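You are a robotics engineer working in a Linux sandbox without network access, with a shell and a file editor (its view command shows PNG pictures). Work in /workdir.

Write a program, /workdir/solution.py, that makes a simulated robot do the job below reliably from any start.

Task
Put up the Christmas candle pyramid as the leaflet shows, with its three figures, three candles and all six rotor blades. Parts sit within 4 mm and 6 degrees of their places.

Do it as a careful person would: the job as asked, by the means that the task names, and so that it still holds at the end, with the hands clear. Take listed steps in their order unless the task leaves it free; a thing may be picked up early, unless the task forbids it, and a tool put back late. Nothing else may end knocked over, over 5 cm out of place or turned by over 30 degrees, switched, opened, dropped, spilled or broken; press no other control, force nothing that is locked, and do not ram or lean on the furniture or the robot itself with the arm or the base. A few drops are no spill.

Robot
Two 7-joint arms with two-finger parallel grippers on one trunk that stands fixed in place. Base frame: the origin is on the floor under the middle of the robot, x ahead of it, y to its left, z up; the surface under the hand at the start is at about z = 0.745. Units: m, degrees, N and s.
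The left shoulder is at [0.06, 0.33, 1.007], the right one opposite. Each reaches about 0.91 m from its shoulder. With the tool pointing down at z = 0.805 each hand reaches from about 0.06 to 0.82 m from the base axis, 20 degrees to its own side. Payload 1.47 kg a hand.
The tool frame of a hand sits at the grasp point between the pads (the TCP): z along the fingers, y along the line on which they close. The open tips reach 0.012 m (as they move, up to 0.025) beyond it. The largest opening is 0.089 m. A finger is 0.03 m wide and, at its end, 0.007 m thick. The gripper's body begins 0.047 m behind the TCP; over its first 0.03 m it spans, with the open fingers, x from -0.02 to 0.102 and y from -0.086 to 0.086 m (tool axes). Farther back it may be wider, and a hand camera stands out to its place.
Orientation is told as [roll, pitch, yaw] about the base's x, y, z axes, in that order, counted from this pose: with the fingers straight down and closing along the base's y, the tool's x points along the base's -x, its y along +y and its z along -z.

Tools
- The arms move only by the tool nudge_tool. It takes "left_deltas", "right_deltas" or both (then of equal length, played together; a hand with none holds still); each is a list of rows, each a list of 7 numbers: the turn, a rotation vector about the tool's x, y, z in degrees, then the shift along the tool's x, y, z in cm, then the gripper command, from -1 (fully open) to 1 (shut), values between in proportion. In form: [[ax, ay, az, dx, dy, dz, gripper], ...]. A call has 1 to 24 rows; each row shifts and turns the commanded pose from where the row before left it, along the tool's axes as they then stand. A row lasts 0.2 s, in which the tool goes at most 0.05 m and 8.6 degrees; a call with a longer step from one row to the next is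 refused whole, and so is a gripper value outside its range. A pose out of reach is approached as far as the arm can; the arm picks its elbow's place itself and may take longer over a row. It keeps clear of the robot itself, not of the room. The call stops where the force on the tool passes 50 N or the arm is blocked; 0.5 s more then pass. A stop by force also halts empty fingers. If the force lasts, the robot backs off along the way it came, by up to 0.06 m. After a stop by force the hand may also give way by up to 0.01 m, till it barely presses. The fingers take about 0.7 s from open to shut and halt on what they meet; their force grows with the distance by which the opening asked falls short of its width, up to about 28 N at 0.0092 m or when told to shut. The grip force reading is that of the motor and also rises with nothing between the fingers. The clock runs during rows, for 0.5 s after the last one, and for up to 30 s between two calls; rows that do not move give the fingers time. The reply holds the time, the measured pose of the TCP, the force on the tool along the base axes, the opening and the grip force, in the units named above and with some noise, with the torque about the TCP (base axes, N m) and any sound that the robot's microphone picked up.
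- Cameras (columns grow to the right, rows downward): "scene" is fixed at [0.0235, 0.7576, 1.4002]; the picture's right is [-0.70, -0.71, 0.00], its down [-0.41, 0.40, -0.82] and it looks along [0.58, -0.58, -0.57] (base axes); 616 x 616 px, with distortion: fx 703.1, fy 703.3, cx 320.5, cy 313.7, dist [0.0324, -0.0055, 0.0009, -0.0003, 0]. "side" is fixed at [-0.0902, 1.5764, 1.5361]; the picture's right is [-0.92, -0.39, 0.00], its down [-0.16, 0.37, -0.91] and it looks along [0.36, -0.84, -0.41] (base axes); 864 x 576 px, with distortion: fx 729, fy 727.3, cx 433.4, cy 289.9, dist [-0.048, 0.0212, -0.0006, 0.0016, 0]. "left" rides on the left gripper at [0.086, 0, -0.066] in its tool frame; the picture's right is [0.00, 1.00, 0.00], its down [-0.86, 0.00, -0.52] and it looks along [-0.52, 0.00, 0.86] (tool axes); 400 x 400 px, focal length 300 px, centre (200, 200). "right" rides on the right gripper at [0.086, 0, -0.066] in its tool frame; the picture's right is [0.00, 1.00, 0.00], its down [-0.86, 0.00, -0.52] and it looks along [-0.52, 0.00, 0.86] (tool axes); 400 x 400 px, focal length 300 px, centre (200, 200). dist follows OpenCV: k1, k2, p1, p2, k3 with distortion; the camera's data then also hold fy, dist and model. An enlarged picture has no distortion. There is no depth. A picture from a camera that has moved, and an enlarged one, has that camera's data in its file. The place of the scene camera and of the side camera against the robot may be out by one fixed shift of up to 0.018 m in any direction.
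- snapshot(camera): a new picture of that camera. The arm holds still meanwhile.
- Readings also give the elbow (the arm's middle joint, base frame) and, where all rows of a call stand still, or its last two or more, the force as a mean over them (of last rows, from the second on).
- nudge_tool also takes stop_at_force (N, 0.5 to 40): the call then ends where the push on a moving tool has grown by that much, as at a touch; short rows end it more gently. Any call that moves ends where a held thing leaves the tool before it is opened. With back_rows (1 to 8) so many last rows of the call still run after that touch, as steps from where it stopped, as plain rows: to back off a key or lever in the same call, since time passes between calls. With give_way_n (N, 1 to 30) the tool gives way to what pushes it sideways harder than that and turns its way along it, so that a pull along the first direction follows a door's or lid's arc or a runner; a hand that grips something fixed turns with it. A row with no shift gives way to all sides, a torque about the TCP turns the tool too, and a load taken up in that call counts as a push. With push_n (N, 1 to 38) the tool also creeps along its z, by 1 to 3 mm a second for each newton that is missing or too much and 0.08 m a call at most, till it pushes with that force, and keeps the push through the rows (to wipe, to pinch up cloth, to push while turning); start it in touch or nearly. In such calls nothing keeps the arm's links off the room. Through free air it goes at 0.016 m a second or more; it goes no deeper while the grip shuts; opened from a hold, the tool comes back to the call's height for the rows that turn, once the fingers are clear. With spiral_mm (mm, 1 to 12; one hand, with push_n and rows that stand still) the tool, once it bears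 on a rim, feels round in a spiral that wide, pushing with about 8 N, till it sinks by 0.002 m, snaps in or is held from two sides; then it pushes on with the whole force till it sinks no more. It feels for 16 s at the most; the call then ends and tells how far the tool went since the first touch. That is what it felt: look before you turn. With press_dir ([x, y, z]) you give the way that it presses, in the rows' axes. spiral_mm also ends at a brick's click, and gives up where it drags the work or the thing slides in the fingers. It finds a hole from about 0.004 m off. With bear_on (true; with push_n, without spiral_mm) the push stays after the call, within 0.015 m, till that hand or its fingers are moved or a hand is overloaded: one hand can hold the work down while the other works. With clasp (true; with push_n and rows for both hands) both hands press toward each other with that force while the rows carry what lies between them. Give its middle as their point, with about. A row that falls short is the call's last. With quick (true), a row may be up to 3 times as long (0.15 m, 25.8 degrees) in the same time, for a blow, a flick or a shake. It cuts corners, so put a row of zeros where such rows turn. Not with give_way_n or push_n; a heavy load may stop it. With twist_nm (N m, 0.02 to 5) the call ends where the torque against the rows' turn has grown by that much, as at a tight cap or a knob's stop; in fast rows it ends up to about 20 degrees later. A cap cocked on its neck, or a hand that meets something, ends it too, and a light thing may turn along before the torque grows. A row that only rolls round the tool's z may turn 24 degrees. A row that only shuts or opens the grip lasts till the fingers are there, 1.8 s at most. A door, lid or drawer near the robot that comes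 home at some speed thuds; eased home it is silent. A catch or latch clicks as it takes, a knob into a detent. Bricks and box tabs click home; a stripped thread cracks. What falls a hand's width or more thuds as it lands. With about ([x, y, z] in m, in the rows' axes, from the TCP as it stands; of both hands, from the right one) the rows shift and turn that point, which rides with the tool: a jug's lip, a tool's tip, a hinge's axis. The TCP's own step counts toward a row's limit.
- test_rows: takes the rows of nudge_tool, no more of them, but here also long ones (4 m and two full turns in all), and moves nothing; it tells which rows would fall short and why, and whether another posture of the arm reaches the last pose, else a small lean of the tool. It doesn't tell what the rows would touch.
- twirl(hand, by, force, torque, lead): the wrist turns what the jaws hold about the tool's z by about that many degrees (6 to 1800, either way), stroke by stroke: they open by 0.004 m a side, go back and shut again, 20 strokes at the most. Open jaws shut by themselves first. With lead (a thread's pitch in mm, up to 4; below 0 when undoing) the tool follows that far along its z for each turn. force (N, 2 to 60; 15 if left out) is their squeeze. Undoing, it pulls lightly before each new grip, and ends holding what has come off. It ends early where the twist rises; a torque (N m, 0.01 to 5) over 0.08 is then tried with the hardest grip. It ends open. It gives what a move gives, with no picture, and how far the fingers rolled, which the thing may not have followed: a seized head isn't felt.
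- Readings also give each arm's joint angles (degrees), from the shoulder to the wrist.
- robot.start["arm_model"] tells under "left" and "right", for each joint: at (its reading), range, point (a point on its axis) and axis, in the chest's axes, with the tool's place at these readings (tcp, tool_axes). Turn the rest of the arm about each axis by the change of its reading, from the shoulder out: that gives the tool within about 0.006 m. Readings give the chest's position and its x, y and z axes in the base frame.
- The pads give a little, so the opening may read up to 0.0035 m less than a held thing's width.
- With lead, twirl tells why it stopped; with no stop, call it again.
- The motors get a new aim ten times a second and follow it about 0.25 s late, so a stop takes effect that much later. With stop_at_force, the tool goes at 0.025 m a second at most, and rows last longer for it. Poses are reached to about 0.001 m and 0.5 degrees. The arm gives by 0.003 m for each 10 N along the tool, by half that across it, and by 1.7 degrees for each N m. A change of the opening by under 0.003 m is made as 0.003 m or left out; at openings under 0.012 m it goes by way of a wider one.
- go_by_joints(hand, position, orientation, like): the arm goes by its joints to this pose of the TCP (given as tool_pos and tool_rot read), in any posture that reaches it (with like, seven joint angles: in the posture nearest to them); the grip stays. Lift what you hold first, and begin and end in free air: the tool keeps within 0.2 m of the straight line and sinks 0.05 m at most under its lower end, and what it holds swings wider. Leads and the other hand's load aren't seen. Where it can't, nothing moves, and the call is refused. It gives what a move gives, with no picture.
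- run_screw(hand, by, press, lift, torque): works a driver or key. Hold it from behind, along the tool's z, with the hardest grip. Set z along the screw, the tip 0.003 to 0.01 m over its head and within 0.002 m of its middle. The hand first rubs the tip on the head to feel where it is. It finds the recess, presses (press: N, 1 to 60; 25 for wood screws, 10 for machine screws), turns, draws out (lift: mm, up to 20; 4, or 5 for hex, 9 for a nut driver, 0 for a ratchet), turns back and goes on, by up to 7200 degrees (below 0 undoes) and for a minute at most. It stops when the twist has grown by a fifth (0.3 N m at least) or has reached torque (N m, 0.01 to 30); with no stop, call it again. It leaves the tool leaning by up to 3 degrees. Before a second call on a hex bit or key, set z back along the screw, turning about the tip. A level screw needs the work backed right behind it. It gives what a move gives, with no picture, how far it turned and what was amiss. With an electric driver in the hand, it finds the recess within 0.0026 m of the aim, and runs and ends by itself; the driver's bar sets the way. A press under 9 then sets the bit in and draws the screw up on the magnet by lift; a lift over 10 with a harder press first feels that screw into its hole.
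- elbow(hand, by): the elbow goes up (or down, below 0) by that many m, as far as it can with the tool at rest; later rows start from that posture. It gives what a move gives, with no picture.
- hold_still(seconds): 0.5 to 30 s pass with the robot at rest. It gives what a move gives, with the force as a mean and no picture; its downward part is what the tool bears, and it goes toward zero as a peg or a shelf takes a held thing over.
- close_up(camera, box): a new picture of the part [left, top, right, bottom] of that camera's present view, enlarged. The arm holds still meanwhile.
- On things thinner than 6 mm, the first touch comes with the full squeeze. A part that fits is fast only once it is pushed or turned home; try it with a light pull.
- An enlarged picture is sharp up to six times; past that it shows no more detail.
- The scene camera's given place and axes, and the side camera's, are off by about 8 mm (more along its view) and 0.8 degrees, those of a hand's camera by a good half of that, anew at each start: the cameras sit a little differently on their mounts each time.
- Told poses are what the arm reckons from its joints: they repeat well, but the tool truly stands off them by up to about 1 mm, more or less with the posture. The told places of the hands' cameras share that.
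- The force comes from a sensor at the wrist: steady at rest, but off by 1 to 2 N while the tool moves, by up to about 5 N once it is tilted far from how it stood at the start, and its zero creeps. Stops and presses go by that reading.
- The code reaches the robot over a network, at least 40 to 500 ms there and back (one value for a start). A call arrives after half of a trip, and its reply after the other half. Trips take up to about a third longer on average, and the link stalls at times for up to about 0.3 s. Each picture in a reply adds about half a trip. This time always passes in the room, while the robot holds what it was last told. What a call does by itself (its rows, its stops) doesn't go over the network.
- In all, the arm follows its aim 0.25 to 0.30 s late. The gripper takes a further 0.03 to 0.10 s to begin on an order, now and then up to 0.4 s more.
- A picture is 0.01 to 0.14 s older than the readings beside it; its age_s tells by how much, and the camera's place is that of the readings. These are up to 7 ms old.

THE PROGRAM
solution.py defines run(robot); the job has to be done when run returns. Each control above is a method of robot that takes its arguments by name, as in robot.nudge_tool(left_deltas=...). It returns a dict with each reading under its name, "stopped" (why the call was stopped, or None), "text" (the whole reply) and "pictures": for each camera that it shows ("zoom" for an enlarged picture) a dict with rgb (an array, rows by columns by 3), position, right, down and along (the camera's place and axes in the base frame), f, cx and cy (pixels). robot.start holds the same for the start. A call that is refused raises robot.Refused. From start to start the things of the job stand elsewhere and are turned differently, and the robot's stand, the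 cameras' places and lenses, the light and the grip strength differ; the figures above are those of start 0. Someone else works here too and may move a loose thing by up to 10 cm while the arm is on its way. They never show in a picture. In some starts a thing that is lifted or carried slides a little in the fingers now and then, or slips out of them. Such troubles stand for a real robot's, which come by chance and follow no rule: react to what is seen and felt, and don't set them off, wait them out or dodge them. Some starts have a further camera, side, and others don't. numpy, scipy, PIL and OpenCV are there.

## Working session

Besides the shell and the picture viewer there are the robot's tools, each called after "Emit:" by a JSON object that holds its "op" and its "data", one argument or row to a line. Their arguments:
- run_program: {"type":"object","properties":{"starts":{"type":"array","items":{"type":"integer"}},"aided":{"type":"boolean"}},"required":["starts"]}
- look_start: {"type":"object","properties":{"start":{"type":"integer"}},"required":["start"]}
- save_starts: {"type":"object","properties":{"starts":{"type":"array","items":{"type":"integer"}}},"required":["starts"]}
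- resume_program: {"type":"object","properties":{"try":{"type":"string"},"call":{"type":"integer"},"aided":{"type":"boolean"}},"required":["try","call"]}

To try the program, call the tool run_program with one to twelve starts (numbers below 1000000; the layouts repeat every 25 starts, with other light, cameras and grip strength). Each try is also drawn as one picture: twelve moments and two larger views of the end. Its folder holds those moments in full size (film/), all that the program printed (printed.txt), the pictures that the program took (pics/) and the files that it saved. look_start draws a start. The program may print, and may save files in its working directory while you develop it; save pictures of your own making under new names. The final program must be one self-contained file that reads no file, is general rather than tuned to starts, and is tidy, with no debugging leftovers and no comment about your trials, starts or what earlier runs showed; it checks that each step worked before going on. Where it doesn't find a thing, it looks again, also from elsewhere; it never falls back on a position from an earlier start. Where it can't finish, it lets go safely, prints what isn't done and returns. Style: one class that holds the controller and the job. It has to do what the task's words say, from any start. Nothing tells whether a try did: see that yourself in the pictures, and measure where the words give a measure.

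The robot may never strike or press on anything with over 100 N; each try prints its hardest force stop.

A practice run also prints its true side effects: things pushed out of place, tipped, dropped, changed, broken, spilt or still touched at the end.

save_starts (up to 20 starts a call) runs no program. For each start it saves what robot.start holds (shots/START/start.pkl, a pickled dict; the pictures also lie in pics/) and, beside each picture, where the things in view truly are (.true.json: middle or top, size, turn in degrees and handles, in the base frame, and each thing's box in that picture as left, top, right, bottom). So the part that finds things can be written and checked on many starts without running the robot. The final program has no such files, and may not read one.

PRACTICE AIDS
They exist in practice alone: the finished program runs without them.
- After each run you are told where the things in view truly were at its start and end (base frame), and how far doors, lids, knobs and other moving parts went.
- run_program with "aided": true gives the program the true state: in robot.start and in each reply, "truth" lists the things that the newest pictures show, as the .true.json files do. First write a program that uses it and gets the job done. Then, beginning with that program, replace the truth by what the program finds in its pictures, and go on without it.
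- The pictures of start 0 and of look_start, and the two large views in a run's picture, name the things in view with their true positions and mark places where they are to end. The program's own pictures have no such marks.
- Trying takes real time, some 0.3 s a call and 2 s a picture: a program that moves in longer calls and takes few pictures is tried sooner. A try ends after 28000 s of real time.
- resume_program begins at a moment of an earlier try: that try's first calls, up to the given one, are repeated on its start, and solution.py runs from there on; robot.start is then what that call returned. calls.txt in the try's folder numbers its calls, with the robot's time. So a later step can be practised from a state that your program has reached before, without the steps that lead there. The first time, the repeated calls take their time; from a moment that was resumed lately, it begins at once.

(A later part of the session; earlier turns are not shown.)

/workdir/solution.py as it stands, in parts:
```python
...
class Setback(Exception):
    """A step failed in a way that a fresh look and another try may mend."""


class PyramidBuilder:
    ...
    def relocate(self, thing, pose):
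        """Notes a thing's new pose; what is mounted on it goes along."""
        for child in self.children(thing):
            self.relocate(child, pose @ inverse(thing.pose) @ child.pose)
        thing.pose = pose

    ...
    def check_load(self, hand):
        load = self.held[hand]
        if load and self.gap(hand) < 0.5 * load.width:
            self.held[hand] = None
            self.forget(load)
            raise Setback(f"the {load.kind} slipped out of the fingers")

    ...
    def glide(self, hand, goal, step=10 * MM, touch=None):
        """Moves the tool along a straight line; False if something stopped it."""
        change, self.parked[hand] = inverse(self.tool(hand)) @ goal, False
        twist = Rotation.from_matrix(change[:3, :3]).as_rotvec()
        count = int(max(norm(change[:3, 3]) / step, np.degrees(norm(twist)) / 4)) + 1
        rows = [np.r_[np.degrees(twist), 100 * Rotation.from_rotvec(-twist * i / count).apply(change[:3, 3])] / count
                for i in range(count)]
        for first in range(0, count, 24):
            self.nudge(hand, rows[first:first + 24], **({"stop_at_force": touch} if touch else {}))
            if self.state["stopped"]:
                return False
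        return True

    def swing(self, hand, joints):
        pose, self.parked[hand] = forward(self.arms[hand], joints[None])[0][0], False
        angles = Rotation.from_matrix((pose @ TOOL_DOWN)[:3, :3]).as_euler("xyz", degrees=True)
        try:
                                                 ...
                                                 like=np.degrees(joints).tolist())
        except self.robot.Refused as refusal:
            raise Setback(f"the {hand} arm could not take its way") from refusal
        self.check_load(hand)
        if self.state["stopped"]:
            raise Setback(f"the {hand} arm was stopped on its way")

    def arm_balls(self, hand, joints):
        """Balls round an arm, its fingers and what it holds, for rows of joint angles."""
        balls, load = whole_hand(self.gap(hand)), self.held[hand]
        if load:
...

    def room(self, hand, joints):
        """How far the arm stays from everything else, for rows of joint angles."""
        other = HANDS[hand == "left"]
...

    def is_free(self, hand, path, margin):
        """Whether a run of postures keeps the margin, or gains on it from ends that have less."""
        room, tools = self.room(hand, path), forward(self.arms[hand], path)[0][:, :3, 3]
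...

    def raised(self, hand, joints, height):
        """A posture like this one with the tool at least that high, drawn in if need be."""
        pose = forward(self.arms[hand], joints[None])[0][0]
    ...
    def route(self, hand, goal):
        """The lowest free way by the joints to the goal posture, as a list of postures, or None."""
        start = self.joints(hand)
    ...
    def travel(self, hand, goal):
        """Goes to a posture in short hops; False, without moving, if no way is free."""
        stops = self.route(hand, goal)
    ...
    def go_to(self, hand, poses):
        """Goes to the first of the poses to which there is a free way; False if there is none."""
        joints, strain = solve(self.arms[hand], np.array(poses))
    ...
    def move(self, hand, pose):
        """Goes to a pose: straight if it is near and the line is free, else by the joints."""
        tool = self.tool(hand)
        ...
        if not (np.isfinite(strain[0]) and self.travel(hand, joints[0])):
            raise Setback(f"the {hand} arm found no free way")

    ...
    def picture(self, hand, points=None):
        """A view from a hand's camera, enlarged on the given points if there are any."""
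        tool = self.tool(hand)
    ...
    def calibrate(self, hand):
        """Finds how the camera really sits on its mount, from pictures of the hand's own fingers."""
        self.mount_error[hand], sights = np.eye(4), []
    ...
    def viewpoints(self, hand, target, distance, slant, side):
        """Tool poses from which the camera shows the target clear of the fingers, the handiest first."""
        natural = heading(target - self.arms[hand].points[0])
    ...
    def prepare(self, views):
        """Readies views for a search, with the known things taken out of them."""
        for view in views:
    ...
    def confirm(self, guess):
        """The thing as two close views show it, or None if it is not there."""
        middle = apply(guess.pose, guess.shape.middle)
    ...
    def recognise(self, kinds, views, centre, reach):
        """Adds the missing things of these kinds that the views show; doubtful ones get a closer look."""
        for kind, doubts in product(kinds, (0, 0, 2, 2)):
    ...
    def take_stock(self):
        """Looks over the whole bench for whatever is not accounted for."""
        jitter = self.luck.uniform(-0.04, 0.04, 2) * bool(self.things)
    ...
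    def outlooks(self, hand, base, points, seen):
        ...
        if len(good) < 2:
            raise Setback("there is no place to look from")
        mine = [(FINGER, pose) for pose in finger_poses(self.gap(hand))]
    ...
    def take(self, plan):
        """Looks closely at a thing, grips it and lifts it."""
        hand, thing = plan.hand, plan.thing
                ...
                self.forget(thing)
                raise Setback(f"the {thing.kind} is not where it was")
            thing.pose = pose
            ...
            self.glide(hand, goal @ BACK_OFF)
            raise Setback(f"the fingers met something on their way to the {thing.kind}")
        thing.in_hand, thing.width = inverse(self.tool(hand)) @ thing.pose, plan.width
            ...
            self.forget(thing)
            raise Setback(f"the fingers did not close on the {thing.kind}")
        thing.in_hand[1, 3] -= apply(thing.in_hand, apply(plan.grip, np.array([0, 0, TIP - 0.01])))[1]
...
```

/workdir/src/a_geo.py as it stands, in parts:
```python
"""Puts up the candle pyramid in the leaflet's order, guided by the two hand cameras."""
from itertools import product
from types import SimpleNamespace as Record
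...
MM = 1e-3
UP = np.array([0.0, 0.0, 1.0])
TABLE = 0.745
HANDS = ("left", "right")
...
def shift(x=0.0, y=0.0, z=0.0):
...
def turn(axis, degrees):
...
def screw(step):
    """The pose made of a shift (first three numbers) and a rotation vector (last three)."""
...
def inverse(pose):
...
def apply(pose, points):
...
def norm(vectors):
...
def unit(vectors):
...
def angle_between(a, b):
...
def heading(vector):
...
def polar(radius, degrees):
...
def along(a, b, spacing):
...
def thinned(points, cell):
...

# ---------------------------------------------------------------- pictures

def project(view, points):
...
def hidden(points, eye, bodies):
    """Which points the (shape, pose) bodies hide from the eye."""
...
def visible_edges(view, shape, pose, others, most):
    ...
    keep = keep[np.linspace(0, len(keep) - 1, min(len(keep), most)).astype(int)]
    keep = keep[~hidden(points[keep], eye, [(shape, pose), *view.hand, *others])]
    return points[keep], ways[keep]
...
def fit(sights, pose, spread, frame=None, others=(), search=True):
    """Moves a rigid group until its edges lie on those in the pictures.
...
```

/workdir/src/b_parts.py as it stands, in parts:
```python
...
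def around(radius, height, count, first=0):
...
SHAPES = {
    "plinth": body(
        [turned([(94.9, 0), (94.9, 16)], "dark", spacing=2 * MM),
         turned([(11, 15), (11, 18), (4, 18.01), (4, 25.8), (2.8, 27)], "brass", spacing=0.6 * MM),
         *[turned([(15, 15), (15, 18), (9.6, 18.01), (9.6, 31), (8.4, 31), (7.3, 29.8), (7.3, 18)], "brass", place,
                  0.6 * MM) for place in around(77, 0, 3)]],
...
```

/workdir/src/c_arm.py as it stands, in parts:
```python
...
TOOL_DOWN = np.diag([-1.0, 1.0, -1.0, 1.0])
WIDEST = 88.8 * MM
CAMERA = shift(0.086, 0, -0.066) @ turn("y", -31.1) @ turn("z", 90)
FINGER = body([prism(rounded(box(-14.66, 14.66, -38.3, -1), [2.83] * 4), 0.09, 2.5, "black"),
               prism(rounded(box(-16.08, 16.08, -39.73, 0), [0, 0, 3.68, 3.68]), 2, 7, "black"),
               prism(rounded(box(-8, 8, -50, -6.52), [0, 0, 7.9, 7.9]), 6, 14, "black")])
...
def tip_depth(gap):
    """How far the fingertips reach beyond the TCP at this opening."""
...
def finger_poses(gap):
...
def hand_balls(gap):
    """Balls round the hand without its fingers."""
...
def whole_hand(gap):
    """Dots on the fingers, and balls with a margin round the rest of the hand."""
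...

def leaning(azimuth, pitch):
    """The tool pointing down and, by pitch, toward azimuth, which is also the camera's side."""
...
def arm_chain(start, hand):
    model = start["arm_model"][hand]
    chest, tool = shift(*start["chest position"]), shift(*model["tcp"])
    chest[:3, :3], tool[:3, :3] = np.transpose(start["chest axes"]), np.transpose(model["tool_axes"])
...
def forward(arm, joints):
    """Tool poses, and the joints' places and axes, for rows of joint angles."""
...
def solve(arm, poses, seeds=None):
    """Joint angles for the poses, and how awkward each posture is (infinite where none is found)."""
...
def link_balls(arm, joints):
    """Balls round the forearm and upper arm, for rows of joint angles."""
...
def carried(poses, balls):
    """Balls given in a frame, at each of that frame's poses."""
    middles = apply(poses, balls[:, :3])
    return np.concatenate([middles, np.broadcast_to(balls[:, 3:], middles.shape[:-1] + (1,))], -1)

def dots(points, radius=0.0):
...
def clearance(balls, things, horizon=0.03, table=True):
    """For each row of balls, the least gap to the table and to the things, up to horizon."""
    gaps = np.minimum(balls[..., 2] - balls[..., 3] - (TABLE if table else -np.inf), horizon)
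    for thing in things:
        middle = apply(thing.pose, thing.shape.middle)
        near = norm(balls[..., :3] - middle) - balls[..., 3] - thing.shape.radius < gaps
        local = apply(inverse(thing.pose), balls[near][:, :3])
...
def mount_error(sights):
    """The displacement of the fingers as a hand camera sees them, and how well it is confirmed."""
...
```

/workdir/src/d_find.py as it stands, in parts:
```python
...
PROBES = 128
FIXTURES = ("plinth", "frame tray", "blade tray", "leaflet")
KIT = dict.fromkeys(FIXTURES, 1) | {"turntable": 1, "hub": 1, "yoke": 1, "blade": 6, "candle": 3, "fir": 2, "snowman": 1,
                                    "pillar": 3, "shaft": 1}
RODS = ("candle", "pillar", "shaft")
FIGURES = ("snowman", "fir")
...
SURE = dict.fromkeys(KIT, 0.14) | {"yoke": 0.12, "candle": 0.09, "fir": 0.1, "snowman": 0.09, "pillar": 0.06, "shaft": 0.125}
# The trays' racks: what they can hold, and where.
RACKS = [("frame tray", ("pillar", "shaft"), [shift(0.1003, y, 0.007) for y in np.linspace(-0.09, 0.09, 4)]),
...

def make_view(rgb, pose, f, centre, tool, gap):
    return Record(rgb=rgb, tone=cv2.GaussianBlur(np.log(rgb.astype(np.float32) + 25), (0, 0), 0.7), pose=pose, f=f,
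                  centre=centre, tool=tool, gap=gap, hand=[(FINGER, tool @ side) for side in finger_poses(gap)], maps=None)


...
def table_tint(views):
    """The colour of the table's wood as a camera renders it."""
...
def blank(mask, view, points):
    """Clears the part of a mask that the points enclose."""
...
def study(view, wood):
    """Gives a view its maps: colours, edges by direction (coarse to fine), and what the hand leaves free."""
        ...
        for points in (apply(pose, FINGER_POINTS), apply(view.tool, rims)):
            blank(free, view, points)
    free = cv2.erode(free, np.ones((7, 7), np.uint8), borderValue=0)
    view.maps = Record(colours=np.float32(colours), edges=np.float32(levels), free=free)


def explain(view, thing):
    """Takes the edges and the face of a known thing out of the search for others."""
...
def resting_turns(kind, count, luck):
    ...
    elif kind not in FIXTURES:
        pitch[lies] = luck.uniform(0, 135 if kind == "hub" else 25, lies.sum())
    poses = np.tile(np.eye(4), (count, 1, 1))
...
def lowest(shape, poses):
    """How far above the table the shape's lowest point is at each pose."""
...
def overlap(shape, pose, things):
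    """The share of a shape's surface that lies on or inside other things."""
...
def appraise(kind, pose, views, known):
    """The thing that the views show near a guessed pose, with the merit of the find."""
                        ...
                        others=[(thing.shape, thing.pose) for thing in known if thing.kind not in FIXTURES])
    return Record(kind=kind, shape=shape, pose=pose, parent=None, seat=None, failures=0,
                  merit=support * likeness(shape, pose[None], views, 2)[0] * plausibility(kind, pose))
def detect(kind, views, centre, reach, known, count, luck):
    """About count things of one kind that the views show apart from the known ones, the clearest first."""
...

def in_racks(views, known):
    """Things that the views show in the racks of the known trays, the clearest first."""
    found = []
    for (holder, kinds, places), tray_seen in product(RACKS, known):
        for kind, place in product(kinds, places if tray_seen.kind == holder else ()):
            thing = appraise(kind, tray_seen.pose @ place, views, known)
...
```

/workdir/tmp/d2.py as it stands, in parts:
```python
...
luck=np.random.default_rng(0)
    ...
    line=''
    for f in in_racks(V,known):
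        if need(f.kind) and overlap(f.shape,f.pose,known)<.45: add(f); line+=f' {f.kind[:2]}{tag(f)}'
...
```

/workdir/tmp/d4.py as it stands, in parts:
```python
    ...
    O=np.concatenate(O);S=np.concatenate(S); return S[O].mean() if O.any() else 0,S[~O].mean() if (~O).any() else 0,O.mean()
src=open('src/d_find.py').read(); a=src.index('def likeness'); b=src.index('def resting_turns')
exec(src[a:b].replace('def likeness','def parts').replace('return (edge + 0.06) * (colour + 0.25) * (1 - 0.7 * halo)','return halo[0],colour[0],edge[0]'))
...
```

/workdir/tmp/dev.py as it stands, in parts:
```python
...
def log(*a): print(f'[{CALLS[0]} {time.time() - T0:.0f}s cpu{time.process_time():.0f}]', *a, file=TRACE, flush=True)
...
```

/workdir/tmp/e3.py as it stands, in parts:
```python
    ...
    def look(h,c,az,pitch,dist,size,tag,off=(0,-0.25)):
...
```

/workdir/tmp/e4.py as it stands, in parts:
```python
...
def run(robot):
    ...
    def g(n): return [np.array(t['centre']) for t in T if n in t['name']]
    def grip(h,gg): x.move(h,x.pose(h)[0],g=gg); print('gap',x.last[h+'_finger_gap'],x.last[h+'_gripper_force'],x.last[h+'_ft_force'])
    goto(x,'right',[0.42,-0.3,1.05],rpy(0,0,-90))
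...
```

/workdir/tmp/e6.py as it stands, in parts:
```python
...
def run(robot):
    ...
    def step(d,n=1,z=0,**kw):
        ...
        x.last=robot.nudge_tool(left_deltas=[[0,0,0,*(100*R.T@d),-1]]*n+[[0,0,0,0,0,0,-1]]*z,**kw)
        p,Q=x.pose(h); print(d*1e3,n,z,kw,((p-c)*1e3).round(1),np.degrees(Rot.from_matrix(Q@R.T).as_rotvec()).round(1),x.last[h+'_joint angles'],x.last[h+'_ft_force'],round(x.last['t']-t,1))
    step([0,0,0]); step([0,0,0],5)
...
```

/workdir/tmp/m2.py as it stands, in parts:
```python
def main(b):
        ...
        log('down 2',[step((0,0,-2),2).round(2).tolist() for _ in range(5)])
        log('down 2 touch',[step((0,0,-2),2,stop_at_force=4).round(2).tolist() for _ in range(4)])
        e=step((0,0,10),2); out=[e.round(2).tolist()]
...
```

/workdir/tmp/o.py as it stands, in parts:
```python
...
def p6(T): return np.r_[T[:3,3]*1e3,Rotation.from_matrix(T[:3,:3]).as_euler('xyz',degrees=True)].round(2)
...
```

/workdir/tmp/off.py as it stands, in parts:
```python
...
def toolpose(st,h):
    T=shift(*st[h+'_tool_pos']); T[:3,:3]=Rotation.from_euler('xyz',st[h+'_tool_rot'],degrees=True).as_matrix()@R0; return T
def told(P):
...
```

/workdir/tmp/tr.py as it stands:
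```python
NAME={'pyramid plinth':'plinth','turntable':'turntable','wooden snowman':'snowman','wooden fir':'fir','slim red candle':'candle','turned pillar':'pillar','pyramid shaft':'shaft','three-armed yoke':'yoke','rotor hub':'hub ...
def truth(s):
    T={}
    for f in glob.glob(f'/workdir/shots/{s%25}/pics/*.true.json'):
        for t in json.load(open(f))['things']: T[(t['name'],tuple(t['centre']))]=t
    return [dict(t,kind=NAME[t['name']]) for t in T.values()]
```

```bash
cd /workdir && cat runs/015_start*/trace.txt | python3 -c "
import sys,re,collections
D=collections.defaultdict(list); n=0
for l in sys.stdin:
    if 'TAKE' in l: n=0; k=l.split('TAKE ')[1].split()[0]
    m=re.search(r'fit#\d+ (\S+).*sup (\S+) moved \[(.*?)\] \[(.*?)\]',l)
    if m: D[k,n,m[1]].append(m[2]+'/%.1f'%sum(float(x)**2 for x in m[3].split())**.5); n+=1
for k,v in D.items(): print(k,*v)
"; tail -3 tmp/d4a.txt | cut -c1-250 | tail -1
```

```text
('turntable', 0, 'turntable') 0.75/1.1 0.74/1.9
('turntable', 1, 'turntable') 0.81/0.6 0.80/0.5
('turntable', 2, 'turntable') 0.90/0.4 0.89/0.7
('turntable', 3, 'plinth') 0.76/1.0 0.81/0.4
('turntable', 4, 'plinth') 0.84/0.6 0.86/0.3
('turntable', 5, 'turntable') 0.90/0.7 0.86/0.8
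('turntable', 6, 'turntable') 0.84/0.9 0.82/0.5
('fir', 0, 'fir') 0.84/2.3 0.77/1.7 0.68/2.7 0.77/2.2
('fir', 1, 'fir') 0.65/0.5 0.63/0.3 0.56/1.5 0.60/0.3
('fir', 2, 'fir') 0.48/1.5 0.47/1.1 0.39/1.4 0.35/1.2
('fir', 3, 'turntable') 0.72/0.6 0.72/2.6 0.76/1.0 0.80/2.0
('fir', 4, 'turntable') 0.78/1.0 0.81/0.6 0.85/0.8 0.83/0.5
('fir', 5, 'fir') 0.65/1.3 0.59/0.9 0.54/1.3 0.40/1.0
('fir', 6, 'fir') 0.51/1.0 0.46/1.2 0.42/0.9 0.31/0.8
('snowman', 0, 'snowman') 0.76/2.3 0.75/2.1
('snowman', 1, 'snowman') 0.68/0.6 0.63/1.1
('snowman', 2, 'snowman') 0.57/0.9 0.50/1.8
('snowman', 3, 'turntable') 0.74/2.1 0.72/1.0
('snowman', 4, 'turntable') 0.81/0.6 0.78/0.4
('snowman', 5, 'snowman') 0.56/0.9 0.56/0.7
('snowman', 6, 'snowman') 0.57/0.9 0.56/0.7
('candle', 0, 'candle') 0.78/1.1 0.73/0.6 0.69/1.8 0.64/1.6 0.79/1.0
('candle', 1, 'candle') 0.67/0.8 0.72/1.2 0.61/0.7 0.61/1.0 0.77/0.5
('candle', 2, 'candle') 0.54/1.2 0.59/0.9 0.59/0.8 0.51/1.3 0.46/1.6
('candle', 3, 'plinth') 0.71/0.7 0.72/0.6 0.80/1.7 0.77/0.4 0.82/2.2
('candle', 4, 'plinth') 0.82/0.9 0.83/0.3 0.84/0.5 0.83/0.9 0.89/0.2
('candle', 5, 'candle') 0.60/0.9 0.51/0.6 0.64/1.8 0.54/0.5 0.52/0.7
('candle', 6, 'candle') 0.69/2.0 0.68/2.4 0.67/2.1 0.58/1.8 0.73/1.9
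('shaft', 0, 'shaft') 0.67/0.8
('shaft', 1, 'shaft') 0.70/0.3
('shaft', 2, 'shaft') 0.63/0.5
('shaft', 3, 'turntable') 0.77/2.7
('shaft', 4, 'turntable') 0.83/0.7
('shaft', 5, 'shaft') 0.63/0.5
('shaft', 6, 'shaft') 0.73/0.7
('yoke', 0, 'yoke') 0.75/0.4
('yoke', 1, 'yoke') 0.74/0.5
('yoke', 2, 'yoke') 0.53/0.3
('yoke', 3, 'plinth') 0.73/2.1
('yoke', 4, 'plinth') 0.75/0.3
('yoke', 5, 'yoke') 0.43/1.6
('yoke', 6, 'yoke') 0.16/1.3
('hub', 0, 'hub') 0.70/2.1
('hub', 1, 'hub') 0.74/0.8
('hub', 2, 'hub') 0.77/1.6
('hub', 3, 'shaft') 0.52/1.2
('hub', 4, 'shaft') 0.58/0.8
('hub', 5, 'hub') 0.81/1.0
('hub', 6, 'hub') 0.86/1.4
('blade', 0, 'blade') 0.92/2.8 0.87/3.9 0.77/3.4 0.87/4.0
('blade', 1, 'blade') 0.78/0.1 0.77/0.8 0.81/0.7 0.80/0.3
('blade', 2, 'blade') 0.62/1.9 0.55/1.3 0.71/0.9 0.82/2.0
('blade', 3, 'hub') 0.72/1.1 0.55/5.4 0.53/3.2 0.65/4.9
('blade', 4, 'hub') 0.79/1.7 0.61/1.0 0.54/2.2 0.64/0.5
('blade', 5, 'blade') 0.66/1.6 0.48/1.7 0.78/1.3 0.80/0.8
('blade', 6, 'blade') 0.52/2.0 0.52/1.6 0.40/1.1 0.18/0.5
33 51  bl29 bl25 bl24 bl22 bl20 sh16 fi14 ca10 pi7 pi6 pi5 [15s]; turn 32; hub 23; yoke |9t13 |6t16 MISSING; blad 26t31; cand 21e5 |7 |6 MISSING; fir 16t94 |4e310t57; snow 15t95
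```

```bash
cd /workdir && python3 - <<'E'
s=open('src/d_find.py').read()
s=s.replace('pitch[lies] = luck.uniform(0, 135 if kind == "hub" else 25, lies.sum())','pitch[lies] = (135 if kind == "hub" else 25) * luck.random(lies.sum()) ** 3')
open('src/d_find.py','w').write(s)
s=open('src/c_arm.py').read()
s=s.replace('''    middles = apply(poses, balls[:, :3])
    return np.concatenate([middles, np.broadcast_to(balls[:, 3:], middles.shape[:-1] + (1,))], -1)''','''    middles = apply(poses, balls[..., :3])
    return np.concatenate([middles, np.broadcast_to(balls[..., 3:], middles.shape[:-1] + (1,))], -1)''')
s=s.replace('''    for thing in things:
        middle = apply(thing.pose, thing.shape.middle)
        near =''','''    low = (balls[..., :3] - balls[..., 3:]).reshape(-1, 3).min(0, initial=np.inf)
    high = (balls[..., :3] + balls[..., 3:]).reshape(-1, 3).max(0, initial=-np.inf)
    for thing in things:
        middle, extent = apply(thing.pose, thing.shape.middle), np.abs(thing.pose[:3, :3]) @ thing.shape.half + horizon
        if np.any((middle + extent < low) | (middle - extent > high)):
            continue
        near =''')
s=s.replace('''def leaning(azimuth, pitch):''','''def hand_sketch(gap):
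    """A few dots on the fingertips and a few balls on the body: the parts that mostly are in the way."""
    corners = MM * np.array([(x, y, z) for x, y in ((-15, -1.1), (0, 0), (15, -1.1)) for z in (0.1, 7)])
    return np.vstack([dots(apply(pose, corners)) for pose in finger_poses(gap)] + [hand_balls(gap)[::3] + [0, 0, 0, 2 * MM]])


def leaning(azimuth, pitch):''')
open('src/c_arm.py','w').write(s)
E
cat > src/d_grip.py <<'E'


# ---------------------------------------------------------------- grips and seats

ORDER = (("turntable",), FIGURES, ("candle",), ("pillar",), ("shaft",), ("yoke",), ("hub",), ("blade",))


def seating(holder, places, depth, free=None):
    """What takes a part, its places there, and the heights above them at which it enters and is free (mm)."""
    return Record(holder=holder, places=places, depth=depth * MM, free=(free or depth) * MM)


SEATS = {"turntable": seating("plinth", around(0, 18, 1), 9),
         **dict.fromkeys(FIGURES, seating("turntable", around(32, 3, 3), 8)),
         "candle": seating("plinth", around(77, 18, 3), 13), "pillar": seating("plinth", around(66, 6, 3, 60), 10),
         "shaft": seating("turntable", around(0, 14, 1), 20), "yoke": seating("plinth", around(0, 123, 1, 60), 10, 33),
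         "hub": seating("shaft", around(0, 112.2, 1), 11), "blade": seating("hub", around(18, 14, 6), 11)}
# How far each holder may be from where it was last seen (mm along, and degrees about, x, y and z).
PLAY = {"plinth": (2, 2, 1.5, 0.3, 0.3, 1), "turntable": (2, 2, 1.5, 0.5, 0.5, 5), "shaft": (2, 2, 1.5, 1, 1, 1),
        "hub": (2, 2, 1.5, 3, 3, 5)}
LYING = {**dict.fromkeys(FIGURES, turn("y", 94)), **dict.fromkeys(RODS, turn("y", 90)), "blade": turn("y", 10) @ turn("x", -32)}
TIP = tip_depth(0.014)
BACK_OFF = shift(0, 0, -0.045)
LIFT = 0.03
SLACK = 4 * MM


def rod_grips(low, high, width):
    """Grips across a round part, with the pads on its band from low to high (mm)."""
    band, grips = np.linspace(low, high, 30)[:, None] * MM * UP, []
    for pitch, depth, aside in product(range(-60, 91, 15), (3.5, 5.5, 9, 14), (-12.5, -6.5, 0, 6.5, 12.5)):
        pose = shift(*band.mean(0)) @ leaning(0, pitch) @ shift(aside * MM, 0, depth * MM - TIP)
        local = apply(inverse(pose), band) / MM
        inset = np.minimum(14.6 - np.abs(local[:, 0]), TIP / MM - 1 - local[:, 2])
        if inset.max() > (2.4 if high - low < 5 else 1.9):
            cost = 2 / min(inset.max(), 7) + 3 / (4 + (high - low) * np.mean(inset > 0)) + 0.01 * abs(aside)
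            grips.append(Record(pose=pose, width=width * MM, cost=cost + ((pitch - 25) / 65) ** 2, exact=True))
    return grips


def bar_grips(first, last, height, width, places, floors, roll=0):
    """Grips with the pads' lower corners on the sides of a bar that runs along x (mm).

    A rolled grip holds the bar by its edges, which is good enough only for moving it aside.
    """
    face = MM * np.array(list(product(np.arange(first, last), [0], np.arange(0.5, height))))
    rolled = shift(0, 0, height / 2 * MM) @ turn("x", roll) @ shift(0, 0, -height / 2 * MM)
    across, grips = np.abs(rolled[1, 1:3]) @ [width, height] * MM, []
    for azimuth, pitch, x, z in product((0, 180), (-25, -15, 5, 15, 25, 35, 45, 55), places, floors):
        pose = shift(x * MM, 0, z * MM) @ leaning(azimuth, pitch) @ shift(np.sign(pitch) * 16 * MM, 0, -TIP)
        local = apply(inverse(pose), face)
        area = np.sum((np.abs(local[:, 0]) < 14.6 * MM) & (local[:, 2] < TIP - MM))
        if area > 30:
            grips.append(Record(pose=rolled @ pose, width=across, exact=not roll,
                                cost=60 / area + ((pitch - 30) / 60) ** 2 + bool(roll)))
    return grips


def usable(kind, grips):
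    """The grips in which only the pads touch the part."""
    part = [Record(shape=SHAPES[kind], pose=np.eye(4))]
    balls = carried(np.array([grip.pose for grip in grips]), whole_hand(grips[0].width + 3 * MM))
    return [grip for grip, gap in zip(grips, clearance(balls, part, table=False)) if gap > 1.1 * MM]


GRIPS = {kind: [grip for grips in sorts for grip in usable(kind, grips)] for kind, sorts in {
    "turntable": [rod_grips(17, 33, 22)], "fir": [rod_grips(15.5, 17.5, 26.2), rod_grips(28, 30, 23.4)],
    "snowman": [rod_grips(17, 25, 23), rod_grips(37, 47.5, 18)], "candle": [rod_grips(28, 50, 14)],
    "pillar": [rod_grips(97, 117, 14)], "shaft": [rod_grips(89, 111, 10)], "hub": [rod_grips(29.5, 37.5, 15.8)],
    "yoke": [bar_grips(15, 55, 8, 15.6, (22, 28, 34, 40, 46), (1.5,))],
    "blade": [bar_grips(-4, 23, 10.3, 8.8, range(-4, 23, 3), (-2, 1.5, 4)),
              *[bar_grips(-4, 23, 10.3, 8.8, (-4, 2, 8, 14, 20), (-1, 2), roll) for roll in (-30, 30, 60)]]}.items()}


def spins(kind):
    """Turns about a part's own axis after which it looks, or serves, the same."""
    return np.array(around(0, 0, {"blade": 1, "yoke": 3}.get(kind, 24)))


def levelled(kind, pose):
    """The pose; that of a round part is spun about its axis until its y is level."""
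    return pose @ turn("z", heading(pose[2, :2])) if len(spins(kind)) > 3 and abs(pose[2, 2]) < 0.95 else pose


def tilt(pose):
    return angle_between(pose[:3, 2], UP)


def twist(a, b):
    """The turn from one pose to another, as a rotation vector in the first one's axes."""
    return Rotation.from_matrix(a[:3, :3].T @ b[..., :3, :3]).as_rotvec()


def squeeze(gaps):
    """A cost for passing things this closely; infinite where it would mean touching them."""
    return np.where(gaps > MM, 1.5 * np.exp(-np.maximum(gaps - MM, 0) / (3 * MM)), np.inf)
E
python3 - <<'E'
exec(open('/workdir/tmp/o.py').read())
import collections
for k,g in GRIPS.items(): print(k,len(g),collections.Counter((round(x.width*1e3,1),x.exact) for x in g), round(min(x.cost for x in g),2))
print(hand_sketch(.03)[12:]*1e3)
E
```

```text
turntable 105 Counter({(22.0, True): 105}) 0.46
fir 322 Counter({(26.2, True): 190, (23.4, True): 132}) 0.79
snowman 363 Counter({(23.0, True): 220, (18.0, True): 143}) 0.5
candle 220 Counter({(14.0, True): 220}) 0.41
pillar 220 Counter({(14.0, True): 220}) 0.42
shaft 220 Counter({(10.0, True): 220}) 0.41
hub 160 Counter({(15.8, True): 160}) 0.54
yoke 29 Counter({(np.float64(15.6), True): 29}) 0.67
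blade 424 Counter({(np.float64(12.8), False): 224, (np.float64(8.8), True): 158, (np.float64(13.3), False): 42}) 0.4
[[ -14.          -40.          -54.           11.        ]
 [ -14.            8.          -54.           11.        ]
 [  23.          -40.          -54.           11.        ]
 [  23.            8.          -54.           11.        ]
 [   4.          -25.          -72.           29.        ]
 [   2.          -17.         -100.           37.        ]
 [   0.           10.         -130.           40.        ]
 [   0.            0.         -250.           52.        ]
 [ -43.            7.          -91.           19.        ]
 [  70.            0.         -100.           12.        ]
 [   0.           38.32786667  -29.05216818   12.33333333]
 [   0.          -26.          -20.22825227   13.        ]
 [   0.          -62.9836      -46.7          11.        ]]
```

```bash
cd /workdir && python3 - <<'E'
s=open('src/c_arm.py').read()
s=s.replace('''    return np.vstack([dots(apply(pose, corners)) for pose in finger_poses(gap)] + [hand_balls(gap)[::3] + [0, 0, 0, 2 * MM]])
''','''    balls = hand_balls(gap) + [0, 0, 0, 2 * MM]
    return np.vstack([dots(apply(pose, corners)) for pose in finger_poses(gap)]
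                     + [balls[balls[:, 3] > 16 * MM], balls[-8::4], balls[-5::4]])
''')
open('src/c_arm.py','w').write(s)
s=open('src/a_geo.py').read()
s=s.replace("[(shape, pose), *view.hand, *others])]","[(shape, pose), *view.hand, *view.load, *others])]")
open('src/a_geo.py','w').write(s)
s=open('src/d_find.py').read()
s=s.replace('''def make_view(rgb, pose, f, centre, tool, gap):
    return Record(rgb=rgb, tone=cv2.GaussianBlur(np.log(rgb.astype(np.float32) + 25), (0, 0), 0.7), pose=pose, f=f,
                  centre=centre, tool=tool, gap=gap, hand=[(FINGER, tool @ side) for side in finger_poses(gap)], maps=None)''',
'''def make_view(rgb, pose, f, centre, tool, gap):
    """A picture with its camera, and the fingers and their load that hide part of it."""
    return Record(rgb=rgb, tone=cv2.GaussianBlur(np.log(rgb.astype(np.float32) + 25), (0, 0), 0.7), pose=pose, f=f,
                  centre=centre, tool=tool, gap=gap, hand=[(FINGER, tool @ side) for side in finger_poses(gap)], load=[])''')
s=s.replace('''            blank(free, view, points)
    free = cv2.erode''','''            blank(free, view, points)
    for shape, pose in view.load:
        blank(free, view, apply(pose, shape.skin))
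    free = cv2.erode''')
s=s.replace("parent=None, seat=None, failures=0,","parent=None, seat=None, failures=0, moves=0,")
open('src/d_find.py','w').write(s)
E
cat > src/e_job.py <<'E'


# ---------------------------------------------------------------- the controller and the job

class Setback(Exception):
    """A step failed in a way that a fresh look and another try may mend."""


class PyramidBuilder:
    def __init__(self, robot):
        self.robot = robot
        self.state = robot.start
        self.arms = {hand: arm_chain(robot.start, hand) for hand in HANDS}
        self.aim = {hand: self.tool(hand) for hand in HANDS}
        self.opening = dict.fromkeys(HANDS, WIDEST)
        self.held = dict.fromkeys(HANDS)
        self.parked = dict.fromkeys(HANDS, False)
        self.mount_error = dict.fromkeys(HANDS, np.eye(4))
        self.wood = {}
        self.things = []
        self.clues = []
        self.busy_with = None
        self.vain_searches = 0
        self.luck = np.random.default_rng(0)
        scene = robot.start["pictures"]["scene"]
        eye, sight = np.array(scene["position"]), np.array(scene["along"])
        self.bench = turn("z", heading(eye + sight * (TABLE - eye[2]) / sight[2])) @ shift(0.65, 0, TABLE)

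    # ------------------------------------------------------------ readings

    def tool(self, hand):
        pose = shift(*self.state[hand + "_tool_pos"])
        pose[:3, :3] = Rotation.from_euler("xyz", self.state[hand + "_tool_rot"], degrees=True).as_matrix()
        return pose @ TOOL_DOWN

    def joints(self, hand):
        return np.radians(self.state[hand + "_joint angles"])

    def gap(self, hand):
        return self.state[hand + "_finger_gap"]

    def force(self, hand):
        return np.array(self.state[hand + "_ft_force"])

    def load_pose(self, hand):
        return self.tool(hand) @ self.held[hand].in_hand

    # ------------------------------------------------------------ what is where

    def all_of(self, *kinds):
        return [thing for thing in self.things if thing.kind in kinds]

    def obstacles(self, *but):
        return [thing for thing in self.things if all(thing is not other for other in (*self.held.values(), *but))]

    def surroundings(self, *but):
        return [(thing.shape, thing.pose) for thing in self.obstacles(*but)]

    def children(self, parent):
        return [thing for thing in self.things if thing.parent is parent]

    def family(self, thing):
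        return [thing] + [member for child in self.children(thing) for member in self.family(child)]

    def relocate(self, thing, pose):
        """Notes a thing's new pose; what is mounted on it goes along."""
        change = pose @ inverse(thing.pose)
        for member in self.family(thing):
            member.pose = change @ member.pose

    def lose(self, thing):
        """Drops a thing from the stock, keeping its last place as a clue for the search."""
        self.clues.append(apply(thing.pose, thing.shape.middle))
        family = self.family(thing)
        self.things = [other for other in self.things if all(other is not member for member in family)]

    def missing(self):
        return [kind for kind, count in KIT.items() if len(self.all_of(kind)) < count]

    def to_do(self, kind):
        return KIT[kind] - sum(thing.parent is not None for thing in self.all_of(kind))

    def due(self):
        """The kinds of the first step of the leaflet that is not done."""
        return next((kinds for kinds in ORDER if any(map(self.to_do, kinds))), ())

    def free_seats(self, kind):
        """What takes a part of this kind, and the open places on it."""
        holder = self.all_of(SEATS[kind].holder)[0]
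        taken = [child.seat for child in self.children(holder)]
        return holder, [seat for seat in SEATS[kind].places if not any(np.allclose(seat, other) for other in taken)]

    def note_if_seated(self, thing):
        """Counts a thing as done if it sits in an open place."""
        if thing.kind in SEATS and self.all_of(SEATS[thing.kind].holder):
            holder, seats = self.free_seats(thing.kind)
            for seat in seats if holder.parent or holder.kind == "plinth" else ():
                off = inverse(holder.pose @ seat) @ thing.pose
                askew = np.degrees(norm(twist(off, spins(thing.kind))).min()) if thing.kind in KEYED else tilt(off)
                if norm(off[:3, 3]) < 3 * MM and askew < (9 if thing.kind in ("hub", "blade") else 5):
                    thing.parent, thing.seat = holder, seat
                    if thing.kind not in ("hub", "blade"):
                        thing.pose = holder.pose @ seat @ turn("z", heading(off[:2, 0]))
        return thing.parent is not None

    # ------------------------------------------------------------ moving

    def nudge(self, hand, rows, **options):
        grip = float(np.clip(1 - 2 * self.opening[hand] / WIDEST, -1, 1))
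        self.state = self.robot.nudge_tool(**{hand + "_deltas": [[*map(float, row), grip] for row in rows]}, **options)

    def check_load(self, hand):
        load = self.held[hand]
        if load and self.gap(hand) < 0.5 * load.width:
            load.pose, self.held[hand] = self.load_pose(hand), None
            self.lose(load)
            raise Setback(f"the {load.kind} slipped out of the fingers")

    def set_jaws(self, hand, opening):
        self.opening[hand] = opening
        self.nudge(hand, np.zeros((1, 6)))

    def glide(self, hand, goal, step=10 * MM, touch=None):
        """Moves the tool along a straight line; False if something stopped it."""
        start, self.parked[hand] = self.aim[hand], False
        way, spin = (inverse(start) @ goal)[:3, 3], twist(start, goal)
        count = int(max(norm(way) / step, np.degrees(norm(spin)) / 4)) + 1
        rows = [np.r_[np.degrees(spin), 100 * Rotation.from_rotvec(-spin * i / count).apply(way)] / count
                for i in range(count)]
        for first in range(0, count, 24):
            self.nudge(hand, rows[first:first + 24], **({"stop_at_force": touch} if touch else {}))
            if self.state["stopped"]:
                break
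        share = (inverse(start) @ self.tool(hand))[:3, 3] @ way / max(way @ way, 1e-9) if self.state["stopped"] else 1
        self.aim[hand] = start @ screw(np.r_[way * share, spin * np.clip(share, 0, 1)])
        if norm((self.aim[hand] - self.tool(hand))[:3, 3]) > 4 * MM:
            self.aim[hand] = self.tool(hand)
        self.check_load(hand)
        return not self.state["stopped"]

    def slide(self, hand, way, step=10 * MM, touch=None):
        return self.glide(hand, shift(*way) @ self.aim[hand], step, touch)

    def swing(self, hand, joints):
        pose, self.parked[hand] = forward(self.arms[hand], joints[None])[0][0], False
        angles = Rotation.from_matrix((pose @ TOOL_DOWN)[:3, :3]).as_euler("xyz", degrees=True)
        try:
            self.state = self.robot.go_by_joints(hand=hand, position=pose[:3, 3].tolist(), orientation=angles.tolist(),
                                                 like=np.degrees(joints).tolist())
        except self.robot.Refused as refusal:
            raise Setback(f"the {hand} arm could not take its way") from refusal
        self.aim[hand] = self.tool(hand) if self.state["stopped"] else pose
        self.check_load(hand)
        if self.state["stopped"]:
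            raise Setback(f"the {hand} arm was stopped on its way")

    def arm_balls(self, hand, joints):
        """Balls round an arm, its fingers and what it holds, for rows of joint angles."""
        balls, load = whole_hand(self.gap(hand)), self.held[hand]
        if load:
            balls = np.vstack([balls, dots(apply(load.in_hand, thinned(load.shape.skin, 5 * MM)))])
        return np.hstack([carried(forward(self.arms[hand], joints)[0], balls), link_balls(self.arms[hand], joints)])

    def room(self, hand, joints):
        """How far the arm stays from everything else, for rows of joint angles."""
        other = HANDS[hand == "left"]
        mine = self.arm_balls(hand, joints)
        theirs = self.arm_balls(other, self.joints(other)[None])[0]
        big, theirs = mine[:, mine[0, :, 3] > 15 * MM], theirs[theirs[:, 3] > 15 * MM]
        apart = norm(big[:, :, None, :3] - theirs[:, :3]) - big[:, :, None, 3] - theirs[:, 3]
        return np.minimum(clearance(mine, self.obstacles()), apart.min((1, 2)) - 0.04)

    def is_free(self, hand, path, margin):
        """Whether a run of postures keeps the margin, or gains on it from ends that have less."""
        room, tools = self.room(hand, path), forward(self.arms[hand], path)[0][:, :3, 3]
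        return np.all(room >= np.min([np.full(len(path), margin), room[0] - 2 * MM + 0.1 * norm(tools - tools[0]),
                                      room[-1] - 2 * MM + 0.1 * norm(tools - tools[-1])], 0))

    def raised(self, hand, joints, height):
        """A posture like this one with the tool at least that high, drawn in if need be."""
        pose = forward(self.arms[hand], joints[None])[0][0]
        rise = height - pose[2, 3]
        if rise < 5 * MM:
            return joints
        inward = polar(1, heading(self.arms[hand].points[0] - pose[:3, 3]))
        poses = [shift(*(rise * UP + back * inward)) @ pose for back in (0, 0.03, 0.08, -0.05)]
        found, strain = solve(self.arms[hand], np.array(poses), joints)
        return found[np.argmax(np.isfinite(strain))] if np.isfinite(strain).any() else joints

    def route(self, hand, goal):
        """The lowest free way by the joints to the goal posture, as a list of postures, or None."""
        start = self.joints(hand)
        floor = forward(self.arms[hand], np.array([start, goal]))[0][:, 2, 3].min()
        for rise in (0, 0.03, 0.06, 0.09, 0.13, 0.18, 0.24, 0.32):
            stops = [start, self.raised(hand, start, floor + rise), self.raised(hand, goal, floor + rise), goal]
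            stops = [start] + [b for a, b in zip(stops, stops[1:]) if np.abs(b - a).max() > 1e-6]
            path = np.vstack([start] + [np.linspace(a, b, 3 + int(np.abs(b - a).max() / 0.02))
                                        for a, b in zip(stops, stops[1:])])
            if self.is_free(hand, path, 0.025):
                return stops
        return None

    def travel(self, hand, goal):
        """Goes to a posture in short hops; False, without moving, if no way is free."""
        stops = self.route(hand, goal)
        if stops is None:
            return False
        for a, b in zip(stops, stops[1:]):
            hops = int(np.max(np.abs(b - a) / np.radians([30, 30, 30, 40, 50, 40, 60]))) + 1
            for joints in np.linspace(a, b, hops + 1)[1:]:
                self.swing(hand, joints)
        return True

    def go_to(self, hand, poses):
        """Goes to the first of the poses to which there is a free way; False if there is none."""
        joints, strain = solve(self.arms[hand], np.array(poses))
        joints = joints[np.isfinite(strain)]
        free = joints[self.room(hand, joints) > 0.015] if len(joints) else []
        return any(self.travel(hand, goal) for goal in free[:4])

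    def move(self, hand, pose):
        """Goes to a pose: straight if it is near and the line is free, else by the joints."""
        tool = self.tool(hand)
        step = np.r_[(inverse(tool) @ pose)[:3, 3], twist(tool, pose)]
        if norm(step[:3]) < 0.15 and norm(step[3:]) < 0.55:
            line = [tool @ screw(step * share) for share in np.linspace(0, 1, 5 + int(norm(step[:3]) / (6 * MM)))]
            path, strain = solve(self.arms[hand], np.array(line), self.joints(hand))
            if np.isfinite(strain).all() and self.is_free(hand, path, 6 * MM):
                if not self.glide(hand, pose, 15 * MM):
                    raise Setback(f"the {hand} arm was stopped on its way")
                return
        joints, strain = solve(self.arms[hand], pose)
        if not (np.isfinite(strain[0]) and self.travel(hand, joints[0])):
            raise Setback(f"the {hand} arm found no free way")

    def park(self, hand):
        shoulder = self.arms[hand].points[0]
        outward = np.sign(shoulder[1])
        self.parked[hand] = self.parked[hand] or self.go_to(hand, [
            shift(*(shoulder + polar(0.38, outward * side) + 0.1 * UP)) @ leaning(outward * side, 15)
            for side in (25, 40, 10)])

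    def clear_for(self, hand):
        self.park(HANDS[hand == "left"])

    # ------------------------------------------------------------ looking

    def camera(self, hand, tool):
        return Record(pose=tool @ inverse(self.mount_error[hand]) @ CAMERA, f=300, centre=200)

    def picture(self, hand, points=None):
        """A view from a hand's camera, enlarged on the given points if there are any."""
        tool = self.tool(hand)
        if points is None:
            shot = self.robot.snapshot(camera=hand)["pictures"][hand]
        else:
            pixels = np.clip(project(self.camera(hand, tool), points), 0, 400)
            size = int(np.clip(np.ptp(pixels, axis=0).max() + 24, 68, 400))
            left, top = np.clip((pixels.min(0) + pixels.max(0) - size) / 2, 0, 400 - size).astype(int).tolist()
            shot = self.robot.close_up(camera=hand, box=[left, top, left + size, top + size])["pictures"]["zoom"]
        told = shift(*shot["position"])
        told[:3, :3] = Rotation.from_matrix(np.transpose([shot["right"], shot["down"], shot["along"]])).as_matrix()
        view = make_view(np.asarray(shot["rgb"]), tool @ inverse(self.mount_error[hand]) @ inverse(tool) @ told,
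                         shot["f"], np.array([shot["cx"], shot["cy"]]) - 0.5, tool, self.gap(hand))
        view.side = hand
        if self.held[hand]:
            view.load = [(self.held[hand].shape, self.load_pose(hand))]
        return view

    def calibrate(self, hand):
        """Finds how the camera really sits on its mount, from pictures of the hand's own fingers."""
        self.mount_error[hand], sights = np.eye(4), []
        for opening in (WIDEST, 0.03):
            self.set_jaws(hand, opening)
            self.nudge(hand, np.zeros((2, 6)))
            for pose in finger_poses(self.gap(hand)):
                corners = MM * np.array(list(product((-19, 19), (-40, 3), (-2, 14))))
                view = self.picture(hand, apply(self.tool(hand) @ pose, corners))
                view.pose, view.hand = inverse(view.tool) @ view.pose, []
                sights.append((view, FINGER, pose))
        return mount_error(sights)

    def viewpoints(self, hand, target, distance, slant, side):
        """Tool poses from which the camera shows the target clear of the fingers, the handiest first."""
        natural = heading(target - self.arms[hand].points[0])
        sight = apply(CAMERA, distance * unit(np.array([0, -0.2, 1])))
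        return [shift(*target) @ leaning(natural + side + more_side, 32 + slant + more_slant) @ shift(*-sight)
                for more_slant, more_side in sorted(product((0, -10, 10, -20, 20, -30), (0, 25, -25, 50, -50)),
                                                    key=lambda change: 2 * abs(change[0]) + abs(change[1]))]

    def survey(self, shots):
        """Wide views, each of a (target, distance, slant, side), taken by the hand that is handiest."""
        first, second = sorted(HANDS, key=self.parked.get)
        turns = [(hand, np.inf) for hand in HANDS if self.held[hand]] or [(first, 0.1), (second, np.inf), (first, np.inf)]
        views, left_over = [], dict(enumerate(shots))
        for hand, across in turns:
            mine = [i for i, shot in left_over.items() if -shot[0][1] * np.sign(self.arms[hand].points[0, 1]) < across]
            if mine and not self.held[hand]:
                self.clear_for(hand)
                self.set_jaws(hand, 0.006)
            while mine:
                nearest = mine.pop(np.argmin([norm(shots[i][0] - self.tool(hand)[:3, 3]) for i in mine]))
                if self.go_to(hand, self.viewpoints(hand, *shots[nearest])):
                    views.append(self.picture(hand))
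                    del left_over[nearest]
        return views

    def prepare(self, views, *but):
        """Readies views for a search, with the known things taken out of them."""
        for view in views:
            if view.side not in self.wood:
                self.wood[view.side] = table_tint([other for other in views if other.side == view.side])
            study(view, self.wood[view.side])
            for thing in self.obstacles(*but):
                explain(view, thing)
        return views

    def enter(self, thing, views):
        """Adds a find to the stock, unless it is one too many or clashes with a known thing."""
        if thing.kind in self.missing() and overlap(thing.shape, thing.pose, self.obstacles()) < 0.45:
            self.things.append(thing)
            self.note_if_seated(thing)
            for view in views:
                explain(view, thing)

    def confirm(self, guess):
        """The thing as two close views show it, or None if it is not there."""
        middle = apply(guess.pose, guess.shape.middle)
        views = self.prepare(self.survey([(middle, 0.16 + guess.shape.radius, 20, side) for side in (35, -35)]))
        if not views:
            return None
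        found = [appraise(guess.kind, guess.pose, views, self.obstacles()),
                 *detect(guess.kind, views, middle, 0.04, self.obstacles(), 1, self.luck)]
        best = max(found, key=lambda thing: thing.merit)
        return best if best.merit > 0.85 * SURE[guess.kind] else None

    def recognise(self, kinds, views, centre, reach):
        """Adds the missing things of these kinds that the views show; doubtful ones get a closer look."""
        for doubts, kind in product((0, 0, 3), kinds):
            count = KIT[kind] - len(self.all_of(kind))
            for guess in detect(kind, views, centre, reach, self.obstacles(), count, self.luck) if count and views else ():
                if guess.merit > SURE[kind]:
                    self.enter(guess, views)
                elif (doubts and guess.merit > 0.3 * SURE[kind] and kind in self.missing()
                      and overlap(guess.shape, guess.pose, self.obstacles()) < 0.45):
                    doubts -= 1
                    for thing in filter(None, [self.confirm(guess)]):
                        self.enter(thing, views)

    def take_stock(self):
        """Looks over the whole bench for whatever is not accounted for."""
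        jitter = self.luck.uniform(-0.06, 0.06, 2) * bool(self.things)
        spots = [apply(self.bench, np.r_[jitter + spot, 0])
                 for spot in product((-0.15, 0.12), (-0.44, -0.25, -0.06, 0.13, 0.32))]
        views = self.prepare(self.survey([(spot, 0.42, 0, 0) for spot in spots]))
        self.recognise(FIXTURES, views, self.bench[:3, 3], 0.65)
        shots = [(apply(holder.pose, np.array([0.08, 0, 0.04])), 0.3, 30, side)
                 for holder in self.all_of("frame tray") for side in (30, -30)]
        shots += [(apply(holder.pose, np.array([x, y, 0.02])), 0.3, 20, side) for holder in self.all_of("blade tray")
                  for x, y, side in ((-0.13, 0.1, -50), (-0.13, -0.1, 50), (0.1, 0, 0))]
        views += self.prepare(self.survey(shots))
        for thing in in_racks(self.missing(), views, self.obstacles()):
            self.enter(thing, views)
        self.recognise(KIT, views, self.bench[:3, 3], 0.65)

    def search(self):
        """Looks for what is missing: round the last clue if there is one, else everywhere."""
        if self.clues:
            spot = np.r_[self.clues.pop()[:2], TABLE + 0.01]
            views = self.prepare(self.survey([(spot, 0.36, 15, side) for side in (45, 0, -45)]))
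            for thing in in_racks(self.missing(), views, self.obstacles()):
                self.enter(thing, views)
            self.recognise(KIT, views, spot, 0.25)
        else:
            self.take_stock()
            self.vain_searches += bool(self.missing())

    def find_plinth(self):
        """Looks where the plinth stands now; what is on it has gone along."""
        plinth = self.all_of("plinth")[0]
        family, middle = self.family(plinth), plinth.pose[:3, 3]
        views = self.prepare(self.survey([(middle, 0.42, 15, side) for side in (35, -35)]), *family)
        found = detect("plinth", views, middle, 0.15, self.obstacles(*family), 1, self.luck) if views else []
        if found and found[0].merit > 0.5 * SURE["plinth"]:
            poses = found[0].pose @ np.array(around(0, 0, 3))
            self.relocate(plinth, poses[np.argmin(norm(twist(plinth.pose, poses)))])

    def outlook(self, hand, base, points, seen, unlike, pitches=(0,)):
        """A tool pose near base that shows the points well, and from another side than the pose unlike does."""
        middle, across = points.mean(0), unit(base[:3, 1] * [1, 1, 0])
        changes = np.array(list(product((-0.035, 0, 0.035), (-0.045, -0.022, 0, 0.022, 0.045), (0, 0.03), pitches)))
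        poses = np.array([shift(*(middle + a * np.cross(across, UP) + b * across + c * UP))
                          @ screw(np.r_[0, 0, 0, np.radians(pitch) * across]) @ shift(*-middle) @ base
                          for a, b, c, pitch in changes])
        joints, strain = solve(self.arms[hand], poses)
        good = np.flatnonzero(np.isfinite(strain))
        good = good[self.room(hand, joints[good]) > 8 * MM] if len(good) else good
        if not len(good):
            raise Setback("there is no place to look from")
        mine = [(FINGER, pose) for pose in finger_poses(self.gap(hand))]
        mine += [(load.shape, load.in_hand) for load in [self.held[hand]] if load]
        others = [other for other in self.surroundings(*seen) if other[0].radius < 0.1]
        other_sight, worth = unit(self.camera(hand, unlike).pose[:3, 3] - middle), []
        for pose, change in zip(poses[good], changes[good]):
            camera = self.camera(hand, pose)
            sight = unit(camera.pose[:3, 3] - middle)
            shown = np.all(np.abs(project(camera, points) - [200, 175]) < [185, 160], 1)
            shown &= ~hidden(points, camera.pose[:3, 3], others + [(shape, pose @ place) for shape, place in mine])
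            worth.append(shown.mean() + min(angle_between(sight, other_sight), 18) / 30 + min(sight[2], 0.7)
                         - 4 * norm(change[:3]) - 0.004 * abs(change[3]))
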